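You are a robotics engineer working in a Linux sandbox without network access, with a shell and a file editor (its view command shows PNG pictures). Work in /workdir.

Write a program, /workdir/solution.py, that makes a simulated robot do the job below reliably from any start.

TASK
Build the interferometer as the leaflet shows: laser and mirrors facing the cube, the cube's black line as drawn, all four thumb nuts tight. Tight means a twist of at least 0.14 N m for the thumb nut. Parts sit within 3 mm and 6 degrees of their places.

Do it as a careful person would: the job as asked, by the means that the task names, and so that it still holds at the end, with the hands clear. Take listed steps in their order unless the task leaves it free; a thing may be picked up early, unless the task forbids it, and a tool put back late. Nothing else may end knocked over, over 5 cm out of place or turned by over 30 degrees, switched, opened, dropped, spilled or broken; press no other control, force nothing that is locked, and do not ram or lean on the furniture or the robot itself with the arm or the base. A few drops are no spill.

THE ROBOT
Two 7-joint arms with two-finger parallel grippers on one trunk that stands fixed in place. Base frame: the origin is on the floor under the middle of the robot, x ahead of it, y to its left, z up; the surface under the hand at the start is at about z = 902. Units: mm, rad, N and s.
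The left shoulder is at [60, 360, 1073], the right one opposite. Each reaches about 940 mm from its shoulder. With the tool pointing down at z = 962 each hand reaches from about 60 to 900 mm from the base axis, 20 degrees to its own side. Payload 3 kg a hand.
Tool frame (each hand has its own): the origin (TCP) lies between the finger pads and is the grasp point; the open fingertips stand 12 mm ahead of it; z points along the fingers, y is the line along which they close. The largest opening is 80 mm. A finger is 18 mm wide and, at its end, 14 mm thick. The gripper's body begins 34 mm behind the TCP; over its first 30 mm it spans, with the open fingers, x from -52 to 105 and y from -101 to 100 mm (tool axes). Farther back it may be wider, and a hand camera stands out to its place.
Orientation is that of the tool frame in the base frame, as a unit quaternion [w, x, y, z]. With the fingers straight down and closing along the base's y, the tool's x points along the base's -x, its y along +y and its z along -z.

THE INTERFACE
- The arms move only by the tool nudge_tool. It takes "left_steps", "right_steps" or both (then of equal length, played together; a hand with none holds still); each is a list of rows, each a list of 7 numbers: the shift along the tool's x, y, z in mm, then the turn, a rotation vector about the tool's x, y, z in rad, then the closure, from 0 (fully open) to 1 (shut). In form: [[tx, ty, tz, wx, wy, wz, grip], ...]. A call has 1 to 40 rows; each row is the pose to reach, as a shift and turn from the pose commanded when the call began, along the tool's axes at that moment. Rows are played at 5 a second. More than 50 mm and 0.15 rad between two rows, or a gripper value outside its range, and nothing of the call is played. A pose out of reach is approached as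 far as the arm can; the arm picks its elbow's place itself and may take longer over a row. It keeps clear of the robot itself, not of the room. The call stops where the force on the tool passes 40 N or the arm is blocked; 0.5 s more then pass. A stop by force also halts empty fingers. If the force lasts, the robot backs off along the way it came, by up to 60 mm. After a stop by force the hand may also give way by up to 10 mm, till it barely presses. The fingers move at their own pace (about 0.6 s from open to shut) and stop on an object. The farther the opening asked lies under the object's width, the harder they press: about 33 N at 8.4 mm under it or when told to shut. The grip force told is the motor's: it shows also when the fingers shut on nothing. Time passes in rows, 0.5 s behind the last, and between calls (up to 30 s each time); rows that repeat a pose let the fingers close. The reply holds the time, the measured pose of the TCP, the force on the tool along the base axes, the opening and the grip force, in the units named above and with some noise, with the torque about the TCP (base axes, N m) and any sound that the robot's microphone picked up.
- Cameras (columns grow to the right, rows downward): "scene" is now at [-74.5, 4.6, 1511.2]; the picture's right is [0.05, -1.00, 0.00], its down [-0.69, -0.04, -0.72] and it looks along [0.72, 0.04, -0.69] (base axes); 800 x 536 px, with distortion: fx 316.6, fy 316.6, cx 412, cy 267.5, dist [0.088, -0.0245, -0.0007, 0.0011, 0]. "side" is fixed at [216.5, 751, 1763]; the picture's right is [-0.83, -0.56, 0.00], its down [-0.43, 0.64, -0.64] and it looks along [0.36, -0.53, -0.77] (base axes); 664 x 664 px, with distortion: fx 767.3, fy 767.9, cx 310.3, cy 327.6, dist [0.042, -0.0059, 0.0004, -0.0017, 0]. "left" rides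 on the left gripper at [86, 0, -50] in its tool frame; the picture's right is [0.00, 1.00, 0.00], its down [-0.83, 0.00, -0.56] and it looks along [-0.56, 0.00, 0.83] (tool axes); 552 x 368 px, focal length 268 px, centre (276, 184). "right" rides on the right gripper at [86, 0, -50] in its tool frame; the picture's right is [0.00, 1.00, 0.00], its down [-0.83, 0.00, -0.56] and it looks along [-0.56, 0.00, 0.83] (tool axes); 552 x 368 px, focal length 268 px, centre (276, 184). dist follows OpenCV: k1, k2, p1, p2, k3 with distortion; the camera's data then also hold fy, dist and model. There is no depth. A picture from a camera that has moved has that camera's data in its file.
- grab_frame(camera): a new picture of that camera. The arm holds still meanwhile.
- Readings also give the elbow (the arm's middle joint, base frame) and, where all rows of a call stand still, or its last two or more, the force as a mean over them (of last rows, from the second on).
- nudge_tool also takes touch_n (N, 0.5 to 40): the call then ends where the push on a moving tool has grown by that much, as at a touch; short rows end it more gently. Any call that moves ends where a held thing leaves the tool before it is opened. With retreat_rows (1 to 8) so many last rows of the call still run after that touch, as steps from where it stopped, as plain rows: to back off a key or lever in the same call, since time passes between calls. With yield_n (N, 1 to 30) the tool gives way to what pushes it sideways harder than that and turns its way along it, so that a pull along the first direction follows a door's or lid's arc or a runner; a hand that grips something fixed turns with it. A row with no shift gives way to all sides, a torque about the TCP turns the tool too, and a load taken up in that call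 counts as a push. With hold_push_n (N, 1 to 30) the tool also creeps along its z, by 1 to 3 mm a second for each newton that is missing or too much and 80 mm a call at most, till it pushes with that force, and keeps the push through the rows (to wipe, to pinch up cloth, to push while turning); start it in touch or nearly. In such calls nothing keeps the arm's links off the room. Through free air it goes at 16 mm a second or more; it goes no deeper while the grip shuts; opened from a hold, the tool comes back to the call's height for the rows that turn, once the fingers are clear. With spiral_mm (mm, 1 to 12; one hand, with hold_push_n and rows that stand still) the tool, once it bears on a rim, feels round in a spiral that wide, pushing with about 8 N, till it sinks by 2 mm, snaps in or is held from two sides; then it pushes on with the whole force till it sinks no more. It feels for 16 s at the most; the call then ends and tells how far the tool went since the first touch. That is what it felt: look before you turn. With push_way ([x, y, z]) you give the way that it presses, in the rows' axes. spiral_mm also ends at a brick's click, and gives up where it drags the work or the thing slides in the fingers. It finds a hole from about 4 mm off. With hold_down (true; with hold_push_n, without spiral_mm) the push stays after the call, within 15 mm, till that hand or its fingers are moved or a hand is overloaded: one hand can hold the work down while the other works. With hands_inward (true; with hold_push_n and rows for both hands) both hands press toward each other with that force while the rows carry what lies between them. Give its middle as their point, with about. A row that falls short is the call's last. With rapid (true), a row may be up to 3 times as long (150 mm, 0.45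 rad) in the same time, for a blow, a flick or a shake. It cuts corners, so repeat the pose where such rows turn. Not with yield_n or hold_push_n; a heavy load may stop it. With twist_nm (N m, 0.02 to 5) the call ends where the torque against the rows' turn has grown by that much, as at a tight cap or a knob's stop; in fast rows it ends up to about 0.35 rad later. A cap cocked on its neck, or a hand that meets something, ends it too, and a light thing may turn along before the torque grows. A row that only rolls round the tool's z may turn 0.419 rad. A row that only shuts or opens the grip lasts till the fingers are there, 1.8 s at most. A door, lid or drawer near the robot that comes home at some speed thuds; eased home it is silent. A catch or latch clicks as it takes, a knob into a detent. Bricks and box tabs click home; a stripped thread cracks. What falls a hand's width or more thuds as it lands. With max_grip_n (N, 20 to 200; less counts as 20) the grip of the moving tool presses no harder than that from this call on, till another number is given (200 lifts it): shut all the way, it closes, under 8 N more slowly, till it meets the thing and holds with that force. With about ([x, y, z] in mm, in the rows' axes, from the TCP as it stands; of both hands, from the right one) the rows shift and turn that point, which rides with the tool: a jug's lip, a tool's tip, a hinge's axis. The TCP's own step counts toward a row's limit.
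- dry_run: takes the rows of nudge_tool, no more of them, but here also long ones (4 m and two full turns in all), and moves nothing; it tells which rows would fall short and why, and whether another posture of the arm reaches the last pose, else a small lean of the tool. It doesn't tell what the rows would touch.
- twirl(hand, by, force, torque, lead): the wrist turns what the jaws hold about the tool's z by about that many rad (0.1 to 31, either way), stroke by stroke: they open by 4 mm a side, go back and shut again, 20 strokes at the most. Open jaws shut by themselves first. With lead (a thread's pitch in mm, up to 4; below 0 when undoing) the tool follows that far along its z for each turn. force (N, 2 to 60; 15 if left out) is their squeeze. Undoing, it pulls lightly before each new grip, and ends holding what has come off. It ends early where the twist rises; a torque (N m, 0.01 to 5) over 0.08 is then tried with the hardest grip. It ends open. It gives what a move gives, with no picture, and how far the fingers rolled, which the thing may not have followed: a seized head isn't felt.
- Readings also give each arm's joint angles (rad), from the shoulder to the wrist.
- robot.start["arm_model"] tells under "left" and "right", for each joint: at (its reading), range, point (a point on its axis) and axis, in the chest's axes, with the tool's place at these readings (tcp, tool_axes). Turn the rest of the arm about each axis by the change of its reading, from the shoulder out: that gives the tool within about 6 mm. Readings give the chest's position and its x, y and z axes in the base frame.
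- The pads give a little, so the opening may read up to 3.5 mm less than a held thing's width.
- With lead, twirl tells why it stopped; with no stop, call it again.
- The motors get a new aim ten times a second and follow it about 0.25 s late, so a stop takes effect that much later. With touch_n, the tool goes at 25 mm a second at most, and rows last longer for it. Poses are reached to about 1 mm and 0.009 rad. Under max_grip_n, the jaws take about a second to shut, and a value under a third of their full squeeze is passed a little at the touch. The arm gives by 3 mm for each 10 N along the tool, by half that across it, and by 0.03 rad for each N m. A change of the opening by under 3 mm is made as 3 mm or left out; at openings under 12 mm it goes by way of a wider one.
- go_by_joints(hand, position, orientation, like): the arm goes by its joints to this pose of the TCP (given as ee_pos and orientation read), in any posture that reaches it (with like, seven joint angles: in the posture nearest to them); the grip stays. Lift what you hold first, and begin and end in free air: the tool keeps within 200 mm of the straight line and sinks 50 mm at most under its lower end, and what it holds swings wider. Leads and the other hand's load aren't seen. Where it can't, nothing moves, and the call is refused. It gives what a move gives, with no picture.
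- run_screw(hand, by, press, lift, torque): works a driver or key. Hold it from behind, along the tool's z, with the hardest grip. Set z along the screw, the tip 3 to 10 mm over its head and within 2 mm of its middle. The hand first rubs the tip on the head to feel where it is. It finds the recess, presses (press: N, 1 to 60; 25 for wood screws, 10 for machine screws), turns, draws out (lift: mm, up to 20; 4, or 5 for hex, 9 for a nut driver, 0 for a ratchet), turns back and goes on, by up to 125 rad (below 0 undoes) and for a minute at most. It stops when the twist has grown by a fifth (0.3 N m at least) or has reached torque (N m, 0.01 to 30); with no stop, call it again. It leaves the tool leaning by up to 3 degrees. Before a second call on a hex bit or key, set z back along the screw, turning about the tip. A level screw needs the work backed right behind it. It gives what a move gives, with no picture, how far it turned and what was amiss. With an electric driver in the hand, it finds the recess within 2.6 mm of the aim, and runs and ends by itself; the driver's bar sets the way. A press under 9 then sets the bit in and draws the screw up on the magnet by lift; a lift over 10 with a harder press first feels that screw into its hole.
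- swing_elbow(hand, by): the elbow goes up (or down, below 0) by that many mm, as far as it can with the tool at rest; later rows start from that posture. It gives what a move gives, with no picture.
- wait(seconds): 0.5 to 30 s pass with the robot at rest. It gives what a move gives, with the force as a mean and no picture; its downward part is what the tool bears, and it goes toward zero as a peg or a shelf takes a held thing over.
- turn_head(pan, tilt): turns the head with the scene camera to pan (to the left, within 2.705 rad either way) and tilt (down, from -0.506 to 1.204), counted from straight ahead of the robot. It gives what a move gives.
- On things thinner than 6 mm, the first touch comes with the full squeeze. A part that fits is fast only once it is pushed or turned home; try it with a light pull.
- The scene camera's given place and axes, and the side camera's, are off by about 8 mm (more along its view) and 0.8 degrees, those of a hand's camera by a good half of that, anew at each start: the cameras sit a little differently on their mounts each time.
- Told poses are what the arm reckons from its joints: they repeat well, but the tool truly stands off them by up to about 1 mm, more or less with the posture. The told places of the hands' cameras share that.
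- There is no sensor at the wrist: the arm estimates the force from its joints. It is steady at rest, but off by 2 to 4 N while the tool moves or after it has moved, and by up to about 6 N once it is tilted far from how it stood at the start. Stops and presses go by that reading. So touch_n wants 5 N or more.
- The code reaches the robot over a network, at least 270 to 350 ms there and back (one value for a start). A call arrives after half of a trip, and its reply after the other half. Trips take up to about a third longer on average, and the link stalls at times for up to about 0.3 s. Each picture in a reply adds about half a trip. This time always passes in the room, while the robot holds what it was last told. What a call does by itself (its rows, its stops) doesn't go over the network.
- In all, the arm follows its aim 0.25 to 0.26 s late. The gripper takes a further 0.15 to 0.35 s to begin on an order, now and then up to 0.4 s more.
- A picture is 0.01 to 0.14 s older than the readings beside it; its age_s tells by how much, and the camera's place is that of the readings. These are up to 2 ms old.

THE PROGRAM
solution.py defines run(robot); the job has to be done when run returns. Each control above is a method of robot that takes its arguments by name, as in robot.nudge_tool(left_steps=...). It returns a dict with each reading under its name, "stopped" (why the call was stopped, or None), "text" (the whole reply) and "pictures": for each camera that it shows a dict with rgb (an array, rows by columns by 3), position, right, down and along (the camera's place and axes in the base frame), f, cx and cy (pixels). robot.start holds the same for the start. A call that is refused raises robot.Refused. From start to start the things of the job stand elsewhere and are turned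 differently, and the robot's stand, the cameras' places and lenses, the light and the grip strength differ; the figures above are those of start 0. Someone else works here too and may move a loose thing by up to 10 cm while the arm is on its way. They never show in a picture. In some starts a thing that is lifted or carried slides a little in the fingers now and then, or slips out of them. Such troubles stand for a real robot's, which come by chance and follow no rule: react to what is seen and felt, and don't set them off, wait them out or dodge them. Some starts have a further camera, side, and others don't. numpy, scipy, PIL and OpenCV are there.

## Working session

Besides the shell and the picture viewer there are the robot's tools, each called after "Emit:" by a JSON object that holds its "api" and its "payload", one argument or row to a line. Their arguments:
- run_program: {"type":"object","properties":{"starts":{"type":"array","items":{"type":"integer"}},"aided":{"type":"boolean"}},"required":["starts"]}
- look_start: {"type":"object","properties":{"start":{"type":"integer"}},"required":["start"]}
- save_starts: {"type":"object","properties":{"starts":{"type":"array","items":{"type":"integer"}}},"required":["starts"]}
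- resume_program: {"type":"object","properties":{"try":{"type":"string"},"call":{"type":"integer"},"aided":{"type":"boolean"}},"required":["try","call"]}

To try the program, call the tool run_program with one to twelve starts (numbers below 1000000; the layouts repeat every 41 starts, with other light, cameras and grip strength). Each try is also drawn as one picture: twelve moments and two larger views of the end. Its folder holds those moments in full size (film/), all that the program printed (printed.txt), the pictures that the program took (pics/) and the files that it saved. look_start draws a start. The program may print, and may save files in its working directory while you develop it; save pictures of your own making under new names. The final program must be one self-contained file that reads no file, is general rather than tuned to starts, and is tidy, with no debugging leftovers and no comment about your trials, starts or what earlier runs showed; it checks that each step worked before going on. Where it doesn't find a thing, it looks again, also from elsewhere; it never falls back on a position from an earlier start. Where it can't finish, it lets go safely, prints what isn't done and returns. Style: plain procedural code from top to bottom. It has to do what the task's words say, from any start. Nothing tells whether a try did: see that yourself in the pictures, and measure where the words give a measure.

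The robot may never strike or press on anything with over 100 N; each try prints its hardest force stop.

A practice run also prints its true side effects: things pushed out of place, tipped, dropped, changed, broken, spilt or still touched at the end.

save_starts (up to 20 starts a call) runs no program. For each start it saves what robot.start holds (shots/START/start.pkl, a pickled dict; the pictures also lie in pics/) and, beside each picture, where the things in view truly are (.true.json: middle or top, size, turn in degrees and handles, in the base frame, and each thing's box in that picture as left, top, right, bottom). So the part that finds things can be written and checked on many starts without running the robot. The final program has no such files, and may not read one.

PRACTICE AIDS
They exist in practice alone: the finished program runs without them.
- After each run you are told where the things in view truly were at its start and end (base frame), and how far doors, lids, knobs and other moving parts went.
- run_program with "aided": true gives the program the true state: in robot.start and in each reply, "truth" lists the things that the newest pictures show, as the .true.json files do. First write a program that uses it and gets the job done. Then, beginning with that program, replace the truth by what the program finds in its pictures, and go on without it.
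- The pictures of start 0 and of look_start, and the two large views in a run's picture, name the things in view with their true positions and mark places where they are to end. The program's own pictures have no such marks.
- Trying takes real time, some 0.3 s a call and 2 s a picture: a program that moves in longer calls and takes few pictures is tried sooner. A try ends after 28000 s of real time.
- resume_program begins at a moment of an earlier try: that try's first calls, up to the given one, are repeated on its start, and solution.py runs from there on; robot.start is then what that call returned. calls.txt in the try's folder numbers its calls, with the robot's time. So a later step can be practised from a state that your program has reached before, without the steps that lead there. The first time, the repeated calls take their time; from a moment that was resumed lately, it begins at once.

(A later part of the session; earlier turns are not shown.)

Emit:
{"api": "run_program", "payload": {
  "starts": [164,165,166,167,168,169,170,171,172,173,174,175]
}}

```text
start 164: the program ran to its end; ended at 2559 s after 876 calls; force stops 0; side effects: none; picture: runs/045_start164/film.png
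truly, at the start (base frame, mm): cell mount middle [403.0, -149.0, 922.0], turned -177.0 degrees; cell mount middle [541.0, -441.0, 924.0], turned -156.0 degrees; mirror cell middle [705.0, -363.0, 933.0], turned -89.0 degrees; mirror cell middle [707.0, -418.0, 933.0], turned -89.0 degrees; lens cell middle [704.0, -308.0, 933.0], turned -89.0 degrees; lens holder middle [372.0, 424.0, 922.0], turned -154.0 degrees; prism table middle [380.0, 207.0, 916.0], turned -71.0 degrees; splitter cube middle [409.0, 90.0, 913.0], turned -68.0 degrees; viewing screen middle [626.0, 445.0, 936.0], turned 63.0 degrees; laser riser middle [748.0, 455.0, 917.0], turned 99.0 degrees; laser head middle [640.0, 316.0, 916.0], turned 67.0 degrees; clamp bridge middle [549.0, 236.0, 920.0], turned 154.0 degrees; thumb nut middle [363.0, -213.0, 910.0], turned 71.0 degrees; thumb nut middle [543.0, -258.0, 912.0], turned -81.0 degrees; thumb nut middle [663.0, -215.0, 912.0], turned -99.0 degrees; thumb nut middle [369.0, -322.0, 910.0], turned 7.0 degrees
truly, at the end (base frame, mm): cell mount middle [586.0, -140.0, 934.0], turned -90.0 degrees; cell mount middle [689.0, -37.0, 934.0], turned 0.0 degrees; mirror cell middle [585.0, -112.0, 959.0], turned -89.0 degrees; mirror cell middle [661.0, -37.0, 959.0], turned 0.0 degrees; lens cell middle [585.0, 29.0, 959.0], turned -90.0 degrees; lens holder middle [585.0, 28.0, 934.0], turned 90.0 degrees; prism table middle [585.0, -38.0, 928.0], turned 90.0 degrees; splitter cube middle [586.0, -38.0, 952.0], turned -90.0 degrees; viewing screen middle [512.0, -37.0, 946.0], turned 90.0 degrees; laser riser middle [584.0, 111.0, 927.0], turned 90.0 degrees; laser head middle [585.0, 107.0, 952.0], turned -90.0 degrees; clamp bridge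 middle [585.0, 111.0, 956.0], turned 90.0 degrees; thumb nut middle [608.0, 110.0, 985.0], turned 60.0 degrees; thumb nut middle [712.0, -37.0, 932.0], turned -140.0 degrees; thumb nut middle [585.0, -164.0, 932.0], turned -130.0 degrees; thumb nut middle [561.0, 110.0, 985.0], turned 82.0 degrees
The interferometer is built.

start 165: the program ran to its end; ended at 2296 s after 780 calls; force stops 0; side effects: none; picture: runs/045_start165/film.png
truly, at the start (base frame, mm): cell mount middle [348.0, -391.0, 922.0], turned -115.0 degrees; cell mount middle [850.0, -517.0, 922.0], turned 13.0 degrees; mirror cell middle [741.0, -359.0, 933.0], turned -86.0 degrees; mirror cell middle [745.0, -414.0, 933.0], turned -86.0 degrees; lens cell middle [737.0, -305.0, 933.0], turned -86.0 degrees; lens holder middle [500.0, 113.0, 922.0], turned 12.0 degrees; prism table middle [677.0, 185.0, 918.0], turned 108.0 degrees; splitter cube middle [814.0, 350.0, 914.0], turned 88.0 degrees; viewing screen middle [833.0, 431.0, 934.0], turned 137.0 degrees; laser riser middle [614.0, 290.0, 917.0], turned -82.0 degrees; laser head middle [865.0, 221.0, 914.0], turned 54.0 degrees; clamp bridge middle [739.0, 281.0, 920.0], turned 37.0 degrees; thumb nut middle [471.0, -201.0, 910.0], turned 80.0 degrees; thumb nut middle [575.0, -426.0, 912.0], turned 170.0 degrees; thumb nut middle [424.0, -165.0, 910.0], turned -9.0 degrees; thumb nut middle [741.0, -556.0, 910.0], turned -131.0 degrees
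truly, at the end (base frame, mm): cell mount middle [635.0, -190.0, 934.0], turned -92.0 degrees; cell mount middle [738.0, -87.0, 934.0], turned 0.0 degrees; mirror cell middle [637.0, -162.0, 959.0], turned -92.0 degrees; mirror cell middle [710.0, -87.0, 959.0], turned 0.0 degrees; lens cell middle [634.0, -22.0, 959.0], turned -90.0 degrees; lens holder middle [635.0, -22.0, 934.0], turned 90.0 degrees; prism table middle [635.0, -87.0, 928.0], turned -90.0 degrees; splitter cube middle [636.0, -88.0, 952.0], turned -90.0 degrees; viewing screen middle [562.0, -87.0, 946.0], turned 89.0 degrees; laser riser middle [635.0, 60.0, 927.0], turned -90.0 degrees; laser head middle [635.0, 56.0, 952.0], turned -90.0 degrees; clamp bridge middle [635.0, 60.0, 956.0], turned -90.0 degrees; thumb nut middle [612.0, 60.0, 985.0], turned 33.0 degrees; thumb nut middle [762.0, -87.0, 932.0], turned 136.0 degrees; thumb nut middle [659.0, 60.0, 985.0], turned -21.0 degrees; thumb nut middle [635.0, -214.0, 932.0], turned -129.0 degrees
Trouble: the cell mount slipped out of the fingers.
The interferometer is built.

start 166: the program ran to its end; ended at 2395 s after 821 calls; force stops 0; side effects: none; picture: runs/045_start166/film.png
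truly, at the start (base frame, mm): cell mount middle [704.0, -484.0, 924.0], turned 162.0 degrees; cell mount middle [405.0, -184.0, 922.0], turned 94.0 degrees; mirror cell middle [710.0, -337.0, 933.0], turned -90.0 degrees; mirror cell middle [710.0, -392.0, 933.0], turned -90.0 degrees; lens cell middle [710.0, -282.0, 933.0], turned -90.0 degrees; lens holder middle [435.0, 78.0, 922.0], turned 45.0 degrees; prism table middle [423.0, -63.0, 916.0], turned 64.0 degrees; splitter cube middle [601.0, 224.0, 915.0], turned -136.0 degrees; viewing screen middle [512.0, 279.0, 936.0], turned 84.0 degrees; laser riser middle [379.0, 276.0, 915.0], turned -163.0 degrees; laser head middle [844.0, 359.0, 914.0], turned -42.0 degrees; clamp bridge middle [636.0, 288.0, 920.0], turned -40.0 degrees; thumb nut middle [804.0, -416.0, 910.0], turned -78.0 degrees; thumb nut middle [593.0, -239.0, 912.0], turned -98.0 degrees; thumb nut middle [511.0, -319.0, 912.0], turned -31.0 degrees; thumb nut middle [467.0, -184.0, 911.0], turned -13.0 degrees
truly, at the end (base frame, mm): cell mount middle [585.0, -140.0, 934.0], turned -90.0 degrees; cell mount middle [688.0, -37.0, 934.0], turned 0.0 degrees; mirror cell middle [585.0, -111.0, 959.0], turned -90.0 degrees; mirror cell middle [660.0, -37.0, 959.0], turned 0.0 degrees; lens cell middle [585.0, 28.0, 959.0], turned -90.0 degrees; lens holder middle [585.0, 28.0, 934.0], turned 90.0 degrees; prism table middle [585.0, -37.0, 928.0], turned 90.0 degrees; splitter cube middle [586.0, -37.0, 952.0], turned -90.0 degrees; viewing screen middle [512.0, -37.0, 946.0], turned 90.0 degrees; laser riser middle [585.0, 110.0, 927.0], turned 90.0 degrees; laser head middle [585.0, 105.0, 952.0], turned -90.0 degrees; clamp bridge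 middle [585.0, 110.0, 956.0], turned -90.0 degrees; thumb nut middle [609.0, 110.0, 985.0], turned -49.0 degrees; thumb nut middle [585.0, -164.0, 932.0], turned -102.0 degrees; thumb nut middle [712.0, -37.0, 932.0], turned -75.0 degrees; thumb nut middle [562.0, 110.0, 985.0], turned 165.0 degrees
Trouble: the thumb nut is not where it should be.
Trouble: the thumb nut is not where it should be.
The interferometer is built.

start 167: the program ran to its end; ended at 2621 s after 975 calls; force stops 0; side effects: none; picture: runs/045_start167/film.png
truly, at the start (base frame, mm): cell mount middle [556.0, -93.0, 924.0], turned -118.0 degrees; cell mount middle [455.0, -117.0, 922.0], turned 3.0 degrees; mirror cell middle [760.0, -187.0, 933.0], turned -90.0 degrees; mirror cell middle [760.0, -242.0, 933.0], turned -90.0 degrees; lens cell middle [760.0, -132.0, 933.0], turned -90.0 degrees; lens holder middle [644.0, 524.0, 924.0], turned 94.0 degrees; prism table middle [427.0, 161.0, 916.0], turned -172.0 degrees; splitter cube middle [466.0, 426.0, 913.0], turned -105.0 degrees; viewing screen middle [718.0, 422.0, 936.0], turned -89.0 degrees; laser riser middle [586.0, 435.0, 917.0], turned -93.0 degrees; laser head middle [739.0, 558.0, 916.0], turned 39.0 degrees; clamp bridge middle [387.0, 412.0, 918.0], turned -143.0 degrees; thumb nut middle [873.0, -174.0, 910.0], turned 97.0 degrees; thumb nut middle [359.0, 122.0, 910.0], turned 99.0 degrees; thumb nut middle [657.0, -126.0, 912.0], turned 158.0 degrees; thumb nut middle [637.0, -257.0, 912.0], turned -52.0 degrees
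truly, at the end (base frame, mm): cell mount middle [739.0, 112.0, 934.0], turned 0.0 degrees; cell mount middle [635.0, 9.0, 934.0], turned -90.0 degrees; mirror cell middle [635.0, 38.0, 959.0], turned -90.0 degrees; mirror cell middle [710.0, 113.0, 959.0], turned 0.0 degrees; lens cell middle [634.0, 178.0, 959.0], turned -90.0 degrees; lens holder middle [635.0, 178.0, 934.0], turned 90.0 degrees; prism table middle [635.0, 113.0, 928.0], turned 91.0 degrees; splitter cube middle [636.0, 112.0, 952.0], turned -90.0 degrees; viewing screen middle [562.0, 113.0, 946.0], turned -90.0 degrees; laser riser middle [635.0, 260.0, 927.0], turned -90.0 degrees; laser head middle [635.0, 256.0, 952.0], turned -89.0 degrees; clamp bridge middle [635.0, 260.0, 956.0], turned 90.0 degrees; thumb nut middle [659.0, 260.0, 985.0], turned 135.0 degrees; thumb nut middle [762.0, 113.0, 932.0], turned 126.0 degrees; thumb nut middle [635.0, -14.0, 932.0], turned 173.0 degrees; thumb nut middle [612.0, 260.0, 985.0], turned 15.0 degrees
Trouble: the thumb nut is not where it should be.
The interferometer is built.

start 168: the program ran to its end; ended at 2414 s after 859 calls; force stops 0; side effects: none; picture: runs/045_start168/film.png
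truly, at the start (base frame, mm): cell mount middle [589.0, -363.0, 924.0], turned -75.0 degrees; cell mount middle [592.0, -540.0, 924.0], turned 155.0 degrees; mirror cell middle [721.0, -368.0, 933.0], turned -95.0 degrees; mirror cell middle [717.0, -423.0, 933.0], turned -95.0 degrees; lens cell middle [726.0, -313.0, 933.0], turned -95.0 degrees; lens holder middle [661.0, 189.0, 924.0], turned 80.0 degrees; prism table middle [617.0, 311.0, 918.0], turned -136.0 degrees; splitter cube middle [929.0, 261.0, 913.0], turned 112.0 degrees; viewing screen middle [722.0, 428.0, 934.0], turned 45.0 degrees; laser riser middle [392.0, 33.0, 915.0], turned 169.0 degrees; laser head middle [582.0, 214.0, 916.0], turned -62.0 degrees; clamp bridge middle [758.0, 184.0, 920.0], turned 3.0 degrees; thumb nut middle [493.0, -172.0, 910.0], turned 6.0 degrees; thumb nut middle [451.0, -223.0, 910.0], turned 87.0 degrees; thumb nut middle [713.0, -506.0, 912.0], turned 43.0 degrees; thumb nut middle [382.0, -445.0, 910.0], turned -179.0 degrees
truly, at the end (base frame, mm): cell mount middle [739.0, -87.0, 934.0], turned 0.0 degrees; cell mount middle [635.0, -190.0, 934.0], turned -90.0 degrees; mirror cell middle [635.0, -161.0, 959.0], turned -90.0 degrees; mirror cell middle [710.0, -87.0, 959.0], turned 0.0 degrees; lens cell middle [635.0, -22.0, 959.0], turned -90.0 degrees; lens holder middle [635.0, -22.0, 934.0], turned 90.0 degrees; prism table middle [635.0, -87.0, 928.0], turned 90.0 degrees; splitter cube middle [634.0, -87.0, 952.0], turned 90.0 degrees; viewing screen middle [562.0, -87.0, 946.0], turned -90.0 degrees; laser riser middle [634.0, 59.0, 927.0], turned 90.0 degrees; laser head middle [635.0, 55.0, 952.0], turned -90.0 degrees; clamp bridge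 middle [635.0, 59.0, 956.0], turned -90.0 degrees; thumb nut middle [658.0, 60.0, 985.0], turned 7.0 degrees; thumb nut middle [762.0, -87.0, 932.0], turned 12.0 degrees; thumb nut middle [635.0, -214.0, 932.0], turned 28.0 degrees; thumb nut middle [611.0, 60.0, 985.0], turned 159.0 degrees
Trouble: the lens holder slipped out of the fingers.
The interferometer is built.

start 169: the program ran to its end; ended at 2532 s after 884 calls; force stops 0; side effects: none; picture: runs/045_start169/film.png
truly, at the start (base frame, mm): cell mount middle [399.0, -133.0, 922.0], turned -65.0 degrees; cell mount middle [461.0, -455.0, 922.0], turned -17.0 degrees; mirror cell middle [792.0, -328.0, 933.0], turned -87.0 degrees; mirror cell middle [794.0, -383.0, 933.0], turned -87.0 degrees; lens cell middle [789.0, -273.0, 933.0], turned -87.0 degrees; lens holder middle [888.0, 275.0, 922.0], turned 53.0 degrees; prism table middle [666.0, 210.0, 918.0], turned 62.0 degrees; splitter cube middle [596.0, 312.0, 915.0], turned -58.0 degrees; viewing screen middle [495.0, 228.0, 934.0], turned 126.0 degrees; laser riser middle [727.0, 387.0, 917.0], turned -152.0 degrees; laser head middle [825.0, 468.0, 915.0], turned 92.0 degrees; clamp bridge middle [805.0, 239.0, 920.0], turned 169.0 degrees; thumb nut middle [675.0, -267.0, 912.0], turned -141.0 degrees; thumb nut middle [676.0, -546.0, 910.0], turned -166.0 degrees; thumb nut middle [562.0, -80.0, 910.0], turned 157.0 degrees; thumb nut middle [960.0, -375.0, 910.0], turned 126.0 degrees
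truly, at the end (base frame, mm): cell mount middle [684.0, -140.0, 934.0], turned -90.0 degrees; cell mount middle [788.0, -37.0, 934.0], turned 0.0 degrees; mirror cell middle [685.0, -111.0, 959.0], turned -90.0 degrees; mirror cell middle [759.0, -37.0, 959.0], turned 0.0 degrees; lens cell middle [684.0, 28.0, 959.0], turned -90.0 degrees; lens holder middle [685.0, 28.0, 934.0], turned 91.0 degrees; prism table middle [685.0, -37.0, 928.0], turned 90.0 degrees; splitter cube middle [685.0, -37.0, 952.0], turned -90.0 degrees; viewing screen middle [612.0, -37.0, 946.0], turned 90.0 degrees; laser riser middle [685.0, 110.0, 927.0], turned 90.0 degrees; laser head middle [686.0, 106.0, 952.0], turned -90.0 degrees; clamp bridge middle [685.0, 110.0, 956.0], turned 90.0 degrees; thumb nut middle [812.0, -37.0, 932.0], turned -3.0 degrees; thumb nut middle [708.0, 110.0, 985.0], turned -83.0 degrees; thumb nut middle [685.0, -164.0, 932.0], turned 179.0 degrees; thumb nut middle [661.0, 110.0, 985.0], turned 52.0 degrees
Trouble: the cell mount is not where it should be.
The interferometer is built.

start 170: the program ran to its end; ended at 2222 s after 774 calls; force stops 0; side effects: none; picture: runs/045_start170/film.png
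truly, at the start (base frame, mm): cell mount middle [596.0, -287.0, 924.0], turned 150.0 degrees; cell mount middle [348.0, -242.0, 922.0], turned -10.0 degrees; mirror cell middle [710.0, -307.0, 933.0], turned -90.0 degrees; mirror cell middle [710.0, -362.0, 933.0], turned -90.0 degrees; lens cell middle [710.0, -252.0, 933.0], turned -90.0 degrees; lens holder middle [464.0, 480.0, 922.0], turned 24.0 degrees; prism table middle [549.0, 340.0, 918.0], turned -146.0 degrees; splitter cube middle [575.0, 271.0, 915.0], turned 176.0 degrees; viewing screen middle [371.0, 221.0, 934.0], turned -129.0 degrees; laser riser middle [662.0, 253.0, 917.0], turned -118.0 degrees; laser head middle [360.0, 343.0, 914.0], turned 112.0 degrees; clamp bridge middle [837.0, 325.0, 918.0], turned -103.0 degrees; thumb nut middle [308.0, -142.0, 910.0], turned 76.0 degrees; thumb nut middle [833.0, -427.0, 910.0], turned 0.0 degrees; thumb nut middle [420.0, -376.0, 910.0], turned -139.0 degrees; thumb nut middle [515.0, -324.0, 912.0], turned 91.0 degrees
truly, at the end (base frame, mm): cell mount middle [688.0, -37.0, 934.0], turned 0.0 degrees; cell mount middle [585.0, -141.0, 934.0], turned -90.0 degrees; mirror cell middle [584.0, -112.0, 959.0], turned -90.0 degrees; mirror cell middle [660.0, -37.0, 959.0], turned 0.0 degrees; lens cell middle [585.0, 28.0, 959.0], turned -91.0 degrees; lens holder middle [585.0, 28.0, 934.0], turned -91.0 degrees; prism table middle [585.0, -37.0, 928.0], turned 90.0 degrees; splitter cube middle [586.0, -37.0, 952.0], turned 90.0 degrees; viewing screen middle [512.0, -37.0, 946.0], turned -90.0 degrees; laser riser middle [585.0, 110.0, 927.0], turned -90.0 degrees; laser head middle [585.0, 107.0, 952.0], turned -90.0 degrees; clamp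 bridge middle [585.0, 110.0, 956.0], turned -90.0 degrees; thumb nut middle [585.0, -164.0, 932.0], turned 65.0 degrees; thumb nut middle [561.0, 110.0, 985.0], turned -12.0 degrees; thumb nut middle [608.0, 110.0, 985.0], turned -134.0 degrees; thumb nut middle [712.0, -37.0, 932.0], turned 43.0 degrees
The interferometer is built.

start 171: the program ran to its end; ended at 2583 s after 940 calls; force stops 0; side effects: none; picture: runs/045_start171/film.png
truly, at the start (base frame, mm): cell mount middle [513.0, -329.0, 922.0], turned -124.0 degrees; cell mount middle [521.0, -59.0, 922.0], turned -174.0 degrees; mirror cell middle [796.0, -266.0, 933.0], turned -87.0 degrees; mirror cell middle [798.0, -321.0, 933.0], turned -87.0 degrees; lens cell middle [793.0, -211.0, 933.0], turned -87.0 degrees; lens holder middle [693.0, 297.0, 924.0], turned -76.0 degrees; prism table middle [794.0, 327.0, 918.0], turned -4.0 degrees; splitter cube middle [538.0, 201.0, 913.0], turned 51.0 degrees; viewing screen middle [467.0, 369.0, 934.0], turned 83.0 degrees; laser riser middle [905.0, 421.0, 915.0], turned 160.0 degrees; laser head middle [922.0, 505.0, 914.0], turned 154.0 degrees; clamp bridge middle [625.0, 376.0, 920.0], turned 18.0 degrees; thumb nut middle [719.0, -264.0, 912.0], turned 103.0 degrees; thumb nut middle [601.0, -356.0, 912.0], turned -78.0 degrees; thumb nut middle [689.0, -447.0, 910.0], turned -19.0 degrees; thumb nut middle [677.0, -388.0, 912.0], turned -98.0 degrees
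truly, at the end (base frame, mm): cell mount middle [684.0, -90.0, 934.0], turned -90.0 degrees; cell mount middle [788.0, 13.0, 934.0], turned 0.0 degrees; mirror cell middle [684.0, -61.0, 959.0], turned -91.0 degrees; mirror cell middle [760.0, 13.0, 959.0], turned 0.0 degrees; lens cell middle [684.0, 79.0, 959.0], turned -91.0 degrees; lens holder middle [685.0, 78.0, 934.0], turned -91.0 degrees; prism table middle [685.0, 13.0, 928.0], turned 90.0 degrees; splitter cube middle [685.0, 13.0, 952.0], turned 90.0 degrees; viewing screen middle [612.0, 13.0, 946.0], turned 90.0 degrees; laser riser middle [685.0, 160.0, 927.0], turned 90.0 degrees; laser head middle [686.0, 156.0, 952.0], turned -90.0 degrees; clamp bridge middle [685.0, 161.0, 956.0], turned -90.0 degrees; thumb nut middle [661.0, 160.0, 985.0], turned 135.0 degrees; thumb nut middle [685.0, -114.0, 932.0], turned -92.0 degrees; thumb nut middle [709.0, 160.0, 985.0], turned 103.0 degrees; thumb nut middle [812.0, 13.0, 932.0], turned 3.0 degrees
Trouble: the cell mount is not where it should be.
Trouble: the laser riser slipped out of the fingers.
Trouble: the thumb nut slipped out of the fingers.
The interferometer is built.

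start 172: the program ran to its end; ended at 2395 s after 833 calls; force stops 0; side effects: none; picture: runs/045_start172/film.png
truly, at the start (base frame, mm): cell mount middle [631.0, -265.0, 924.0], turned -173.0 degrees; cell mount middle [472.0, -327.0, 924.0], turned 162.0 degrees; mirror cell middle [745.0, -321.0, 933.0], turned -93.0 degrees; mirror cell middle [742.0, -376.0, 933.0], turned -93.0 degrees; lens cell middle [747.0, -266.0, 933.0], turned -93.0 degrees; lens holder middle [714.0, 246.0, 924.0], turned 23.0 degrees; prism table middle [550.0, 418.0, 918.0], turned 23.0 degrees; splitter cube middle [506.0, 79.0, 913.0], turned 56.0 degrees; viewing screen middle [398.0, 143.0, 934.0], turned 80.0 degrees; laser riser middle [927.0, 318.0, 915.0], turned 11.0 degrees; laser head middle [720.0, 418.0, 916.0], turned 60.0 degrees; clamp bridge middle [589.0, 241.0, 920.0], turned -135.0 degrees; thumb nut middle [426.0, -152.0, 910.0], turned 28.0 degrees; thumb nut middle [397.0, -518.0, 910.0], turned -160.0 degrees; thumb nut middle [846.0, -489.0, 910.0], turned 78.0 degrees; thumb nut middle [533.0, -233.0, 912.0], turned 146.0 degrees
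truly, at the end (base frame, mm): cell mount middle [634.0, -140.0, 934.0], turned -90.0 degrees; cell mount middle [738.0, -37.0, 934.0], turned 0.0 degrees; mirror cell middle [635.0, -111.0, 959.0], turned -90.0 degrees; mirror cell middle [710.0, -37.0, 959.0], turned 0.0 degrees; lens cell middle [636.0, 28.0, 959.0], turned -90.0 degrees; lens holder middle [636.0, 28.0, 934.0], turned -90.0 degrees; prism table middle [635.0, -38.0, 928.0], turned -90.0 degrees; splitter cube middle [636.0, -38.0, 952.0], turned -90.0 degrees; viewing screen middle [562.0, -37.0, 946.0], turned 90.0 degrees; laser riser middle [635.0, 110.0, 927.0], turned -90.0 degrees; laser head middle [635.0, 106.0, 952.0], turned -90.0 degrees; clamp bridge middle [635.0, 109.0, 956.0], turned -90.0 degrees; thumb nut middle [659.0, 110.0, 985.0], turned 21.0 degrees; thumb nut middle [762.0, -37.0, 932.0], turned -179.0 degrees; thumb nut middle [612.0, 110.0, 985.0], turned 83.0 degrees; thumb nut middle [635.0, -164.0, 932.0], turned 104.0 degrees
The interferometer is built.

start 173: the program ran to its end; ended at 2369 s after 820 calls; force stops 0; side effects: none; picture: runs/045_start173/film.png
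truly, at the start (base frame, mm): cell mount middle [702.0, -472.0, 924.0], turned -170.0 degrees; cell mount middle [329.0, -343.0, 922.0], turned 24.0 degrees; mirror cell middle [605.0, -323.0, 933.0], turned -66.0 degrees; mirror cell middle [628.0, -373.0, 933.0], turned -66.0 degrees; lens cell middle [583.0, -273.0, 933.0], turned -66.0 degrees; lens holder middle [567.0, 294.0, 924.0], turned 44.0 degrees; prism table middle [647.0, 357.0, 918.0], turned -4.0 degrees; splitter cube middle [685.0, 189.0, 915.0], turned 18.0 degrees; viewing screen middle [416.0, 15.0, 934.0], turned 20.0 degrees; laser riser middle [597.0, 471.0, 917.0], turned -47.0 degrees; laser head middle [453.0, 354.0, 916.0], turned 75.0 degrees; clamp bridge middle [745.0, 137.0, 918.0], turned -179.0 degrees; thumb nut middle [493.0, -368.0, 912.0], turned -154.0 degrees; thumb nut middle [439.0, -77.0, 910.0], turned -137.0 degrees; thumb nut middle [393.0, -442.0, 910.0], turned -157.0 degrees; thumb nut middle [889.0, -352.0, 910.0], turned -9.0 degrees
truly, at the end (base frame, mm): cell mount middle [689.0, -38.0, 934.0], turned 0.0 degrees; cell mount middle [585.0, -140.0, 934.0], turned -90.0 degrees; mirror cell middle [585.0, -112.0, 959.0], turned -90.0 degrees; mirror cell middle [660.0, -38.0, 959.0], turned 1.0 degrees; lens cell middle [585.0, 29.0, 959.0], turned -90.0 degrees; lens holder middle [585.0, 28.0, 934.0], turned 90.0 degrees; prism table middle [585.0, -37.0, 928.0], turned 90.0 degrees; splitter cube middle [585.0, -37.0, 952.0], turned -90.0 degrees; viewing screen middle [512.0, -37.0, 946.0], turned 90.0 degrees; laser riser middle [585.0, 109.0, 927.0], turned -90.0 degrees; laser head middle [585.0, 105.0, 952.0], turned -90.0 degrees; clamp bridge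 middle [585.0, 110.0, 956.0], turned 89.0 degrees; thumb nut middle [712.0, -37.0, 932.0], turned 150.0 degrees; thumb nut middle [585.0, -164.0, 932.0], turned -164.0 degrees; thumb nut middle [609.0, 110.0, 985.0], turned -137.0 degrees; thumb nut middle [562.0, 110.0, 985.0], turned 16.0 degrees
Trouble: the cell mount slipped out of the fingers.
Trouble: the cell mount slipped out of the fingers.
Trouble: the lens holder slipped out of the fingers.
The interferometer is built.

start 174: the program ran to its end; ended at 2520 s after 878 calls; force stops 0; side effects: none; picture: runs/045_start174/film.png
truly, at the start (base frame, mm): cell mount middle [419.0, -491.0, 922.0], turned 14.0 degrees; cell mount middle [361.0, -342.0, 922.0], turned 110.0 degrees; mirror cell middle [693.0, -361.0, 933.0], turned -96.0 degrees; mirror cell middle [687.0, -416.0, 933.0], turned -96.0 degrees; lens cell middle [699.0, -306.0, 933.0], turned -96.0 degrees; lens holder middle [500.0, 378.0, 924.0], turned 69.0 degrees; prism table middle [827.0, 256.0, 916.0], turned 176.0 degrees; splitter cube middle [524.0, 191.0, 915.0], turned 167.0 degrees; viewing screen middle [895.0, 336.0, 934.0], turned -3.0 degrees; laser riser middle [599.0, 263.0, 917.0], turned 101.0 degrees; laser head middle [351.0, 267.0, 914.0], turned -51.0 degrees; clamp bridge middle [664.0, 356.0, 920.0], turned -102.0 degrees; thumb nut middle [562.0, -270.0, 912.0], turned 27.0 degrees; thumb nut middle [600.0, -493.0, 910.0], turned -36.0 degrees; thumb nut middle [624.0, -251.0, 912.0], turned -48.0 degrees; thumb nut middle [669.0, -497.0, 910.0], turned 57.0 degrees
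truly, at the end (base frame, mm): cell mount middle [688.0, -37.0, 934.0], turned 0.0 degrees; cell mount middle [585.0, -140.0, 934.0], turned -90.0 degrees; mirror cell middle [585.0, -112.0, 959.0], turned -90.0 degrees; mirror cell middle [660.0, -36.0, 959.0], turned 0.0 degrees; lens cell middle [585.0, 28.0, 959.0], turned -90.0 degrees; lens holder middle [585.0, 28.0, 934.0], turned 90.0 degrees; prism table middle [585.0, -37.0, 928.0], turned 90.0 degrees; splitter cube middle [585.0, -37.0, 952.0], turned -89.0 degrees; viewing screen middle [512.0, -37.0, 946.0], turned 90.0 degrees; laser riser middle [585.0, 111.0, 927.0], turned 90.0 degrees; laser head middle [584.0, 106.0, 952.0], turned -90.0 degrees; clamp bridge middle [586.0, 110.0, 956.0], turned -90.0 degrees; thumb nut middle [712.0, -37.0, 932.0], turned -30.0 degrees; thumb nut middle [585.0, -164.0, 932.0], turned -34.0 degrees; thumb nut middle [609.0, 110.0, 985.0], turned -84.0 degrees; thumb nut middle [562.0, 110.0, 985.0], turned 12.0 degrees
Trouble: the cell mount is not where it should be.
Trouble: the cell mount is not where it should be.
Trouble: the cell mount is not where it should be.
The interferometer is built.

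start 175: the program ran to its end; ended at 2380 s after 807 calls; force stops 0; side effects: none; picture: runs/045_start175/film.png
truly, at the start (base frame, mm): cell mount middle [545.0, -323.0, 924.0], turned 118.0 degrees; cell mount middle [444.0, -342.0, 924.0], turned -103.0 degrees; mirror cell middle [668.0, -267.0, 933.0], turned -79.0 degrees; mirror cell middle [678.0, -321.0, 933.0], turned -79.0 degrees; lens cell middle [658.0, -213.0, 933.0], turned -79.0 degrees; lens holder middle [515.0, 543.0, 922.0], turned -101.0 degrees; prism table middle [525.0, 266.0, 918.0], turned -177.0 degrees; splitter cube middle [444.0, 224.0, 913.0], turned -156.0 degrees; viewing screen middle [361.0, 339.0, 934.0], turned 174.0 degrees; laser riser middle [539.0, 416.0, 917.0], turned 121.0 degrees; laser head middle [687.0, 334.0, 916.0], turned 1.0 degrees; clamp bridge middle [597.0, 294.0, 920.0], turned -125.0 degrees; thumb nut middle [626.0, -391.0, 912.0], turned 102.0 degrees; thumb nut middle [421.0, -95.0, 910.0], turned 65.0 degrees; thumb nut middle [810.0, -204.0, 910.0], turned 65.0 degrees; thumb nut middle [558.0, -198.0, 912.0], turned 136.0 degrees
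truly, at the end (base frame, mm): cell mount middle [585.0, -90.0, 934.0], turned -90.0 degrees; cell mount middle [689.0, 13.0, 934.0], turned 0.0 degrees; mirror cell middle [585.0, -62.0, 959.0], turned -90.0 degrees; mirror cell middle [660.0, 13.0, 959.0], turned 1.0 degrees; lens cell middle [585.0, 79.0, 959.0], turned -90.0 degrees; lens holder middle [585.0, 78.0, 934.0], turned 90.0 degrees; prism table middle [585.0, 13.0, 928.0], turned 90.0 degrees; splitter cube middle [585.0, 13.0, 952.0], turned 90.0 degrees; viewing screen middle [512.0, 13.0, 946.0], turned 90.0 degrees; laser riser middle [585.0, 161.0, 927.0], turned 90.0 degrees; laser head middle [586.0, 156.0, 952.0], turned -90.0 degrees; clamp bridge middle [585.0, 160.0, 956.0], turned -90.0 degrees; thumb nut middle [585.0, -114.0, 932.0], turned 95.0 degrees; thumb nut middle [712.0, 13.0, 932.0], turned -18.0 degrees; thumb nut middle [561.0, 160.0, 985.0], turned 19.0 degrees; thumb nut middle [608.0, 160.0, 985.0], turned 110.0 degrees
Trouble: the cell mount slipped out of the fingers.
Trouble: the prism table slipped out of the fingers.
Trouble: the laser head is not where it should be.
The interferometer is built.
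```

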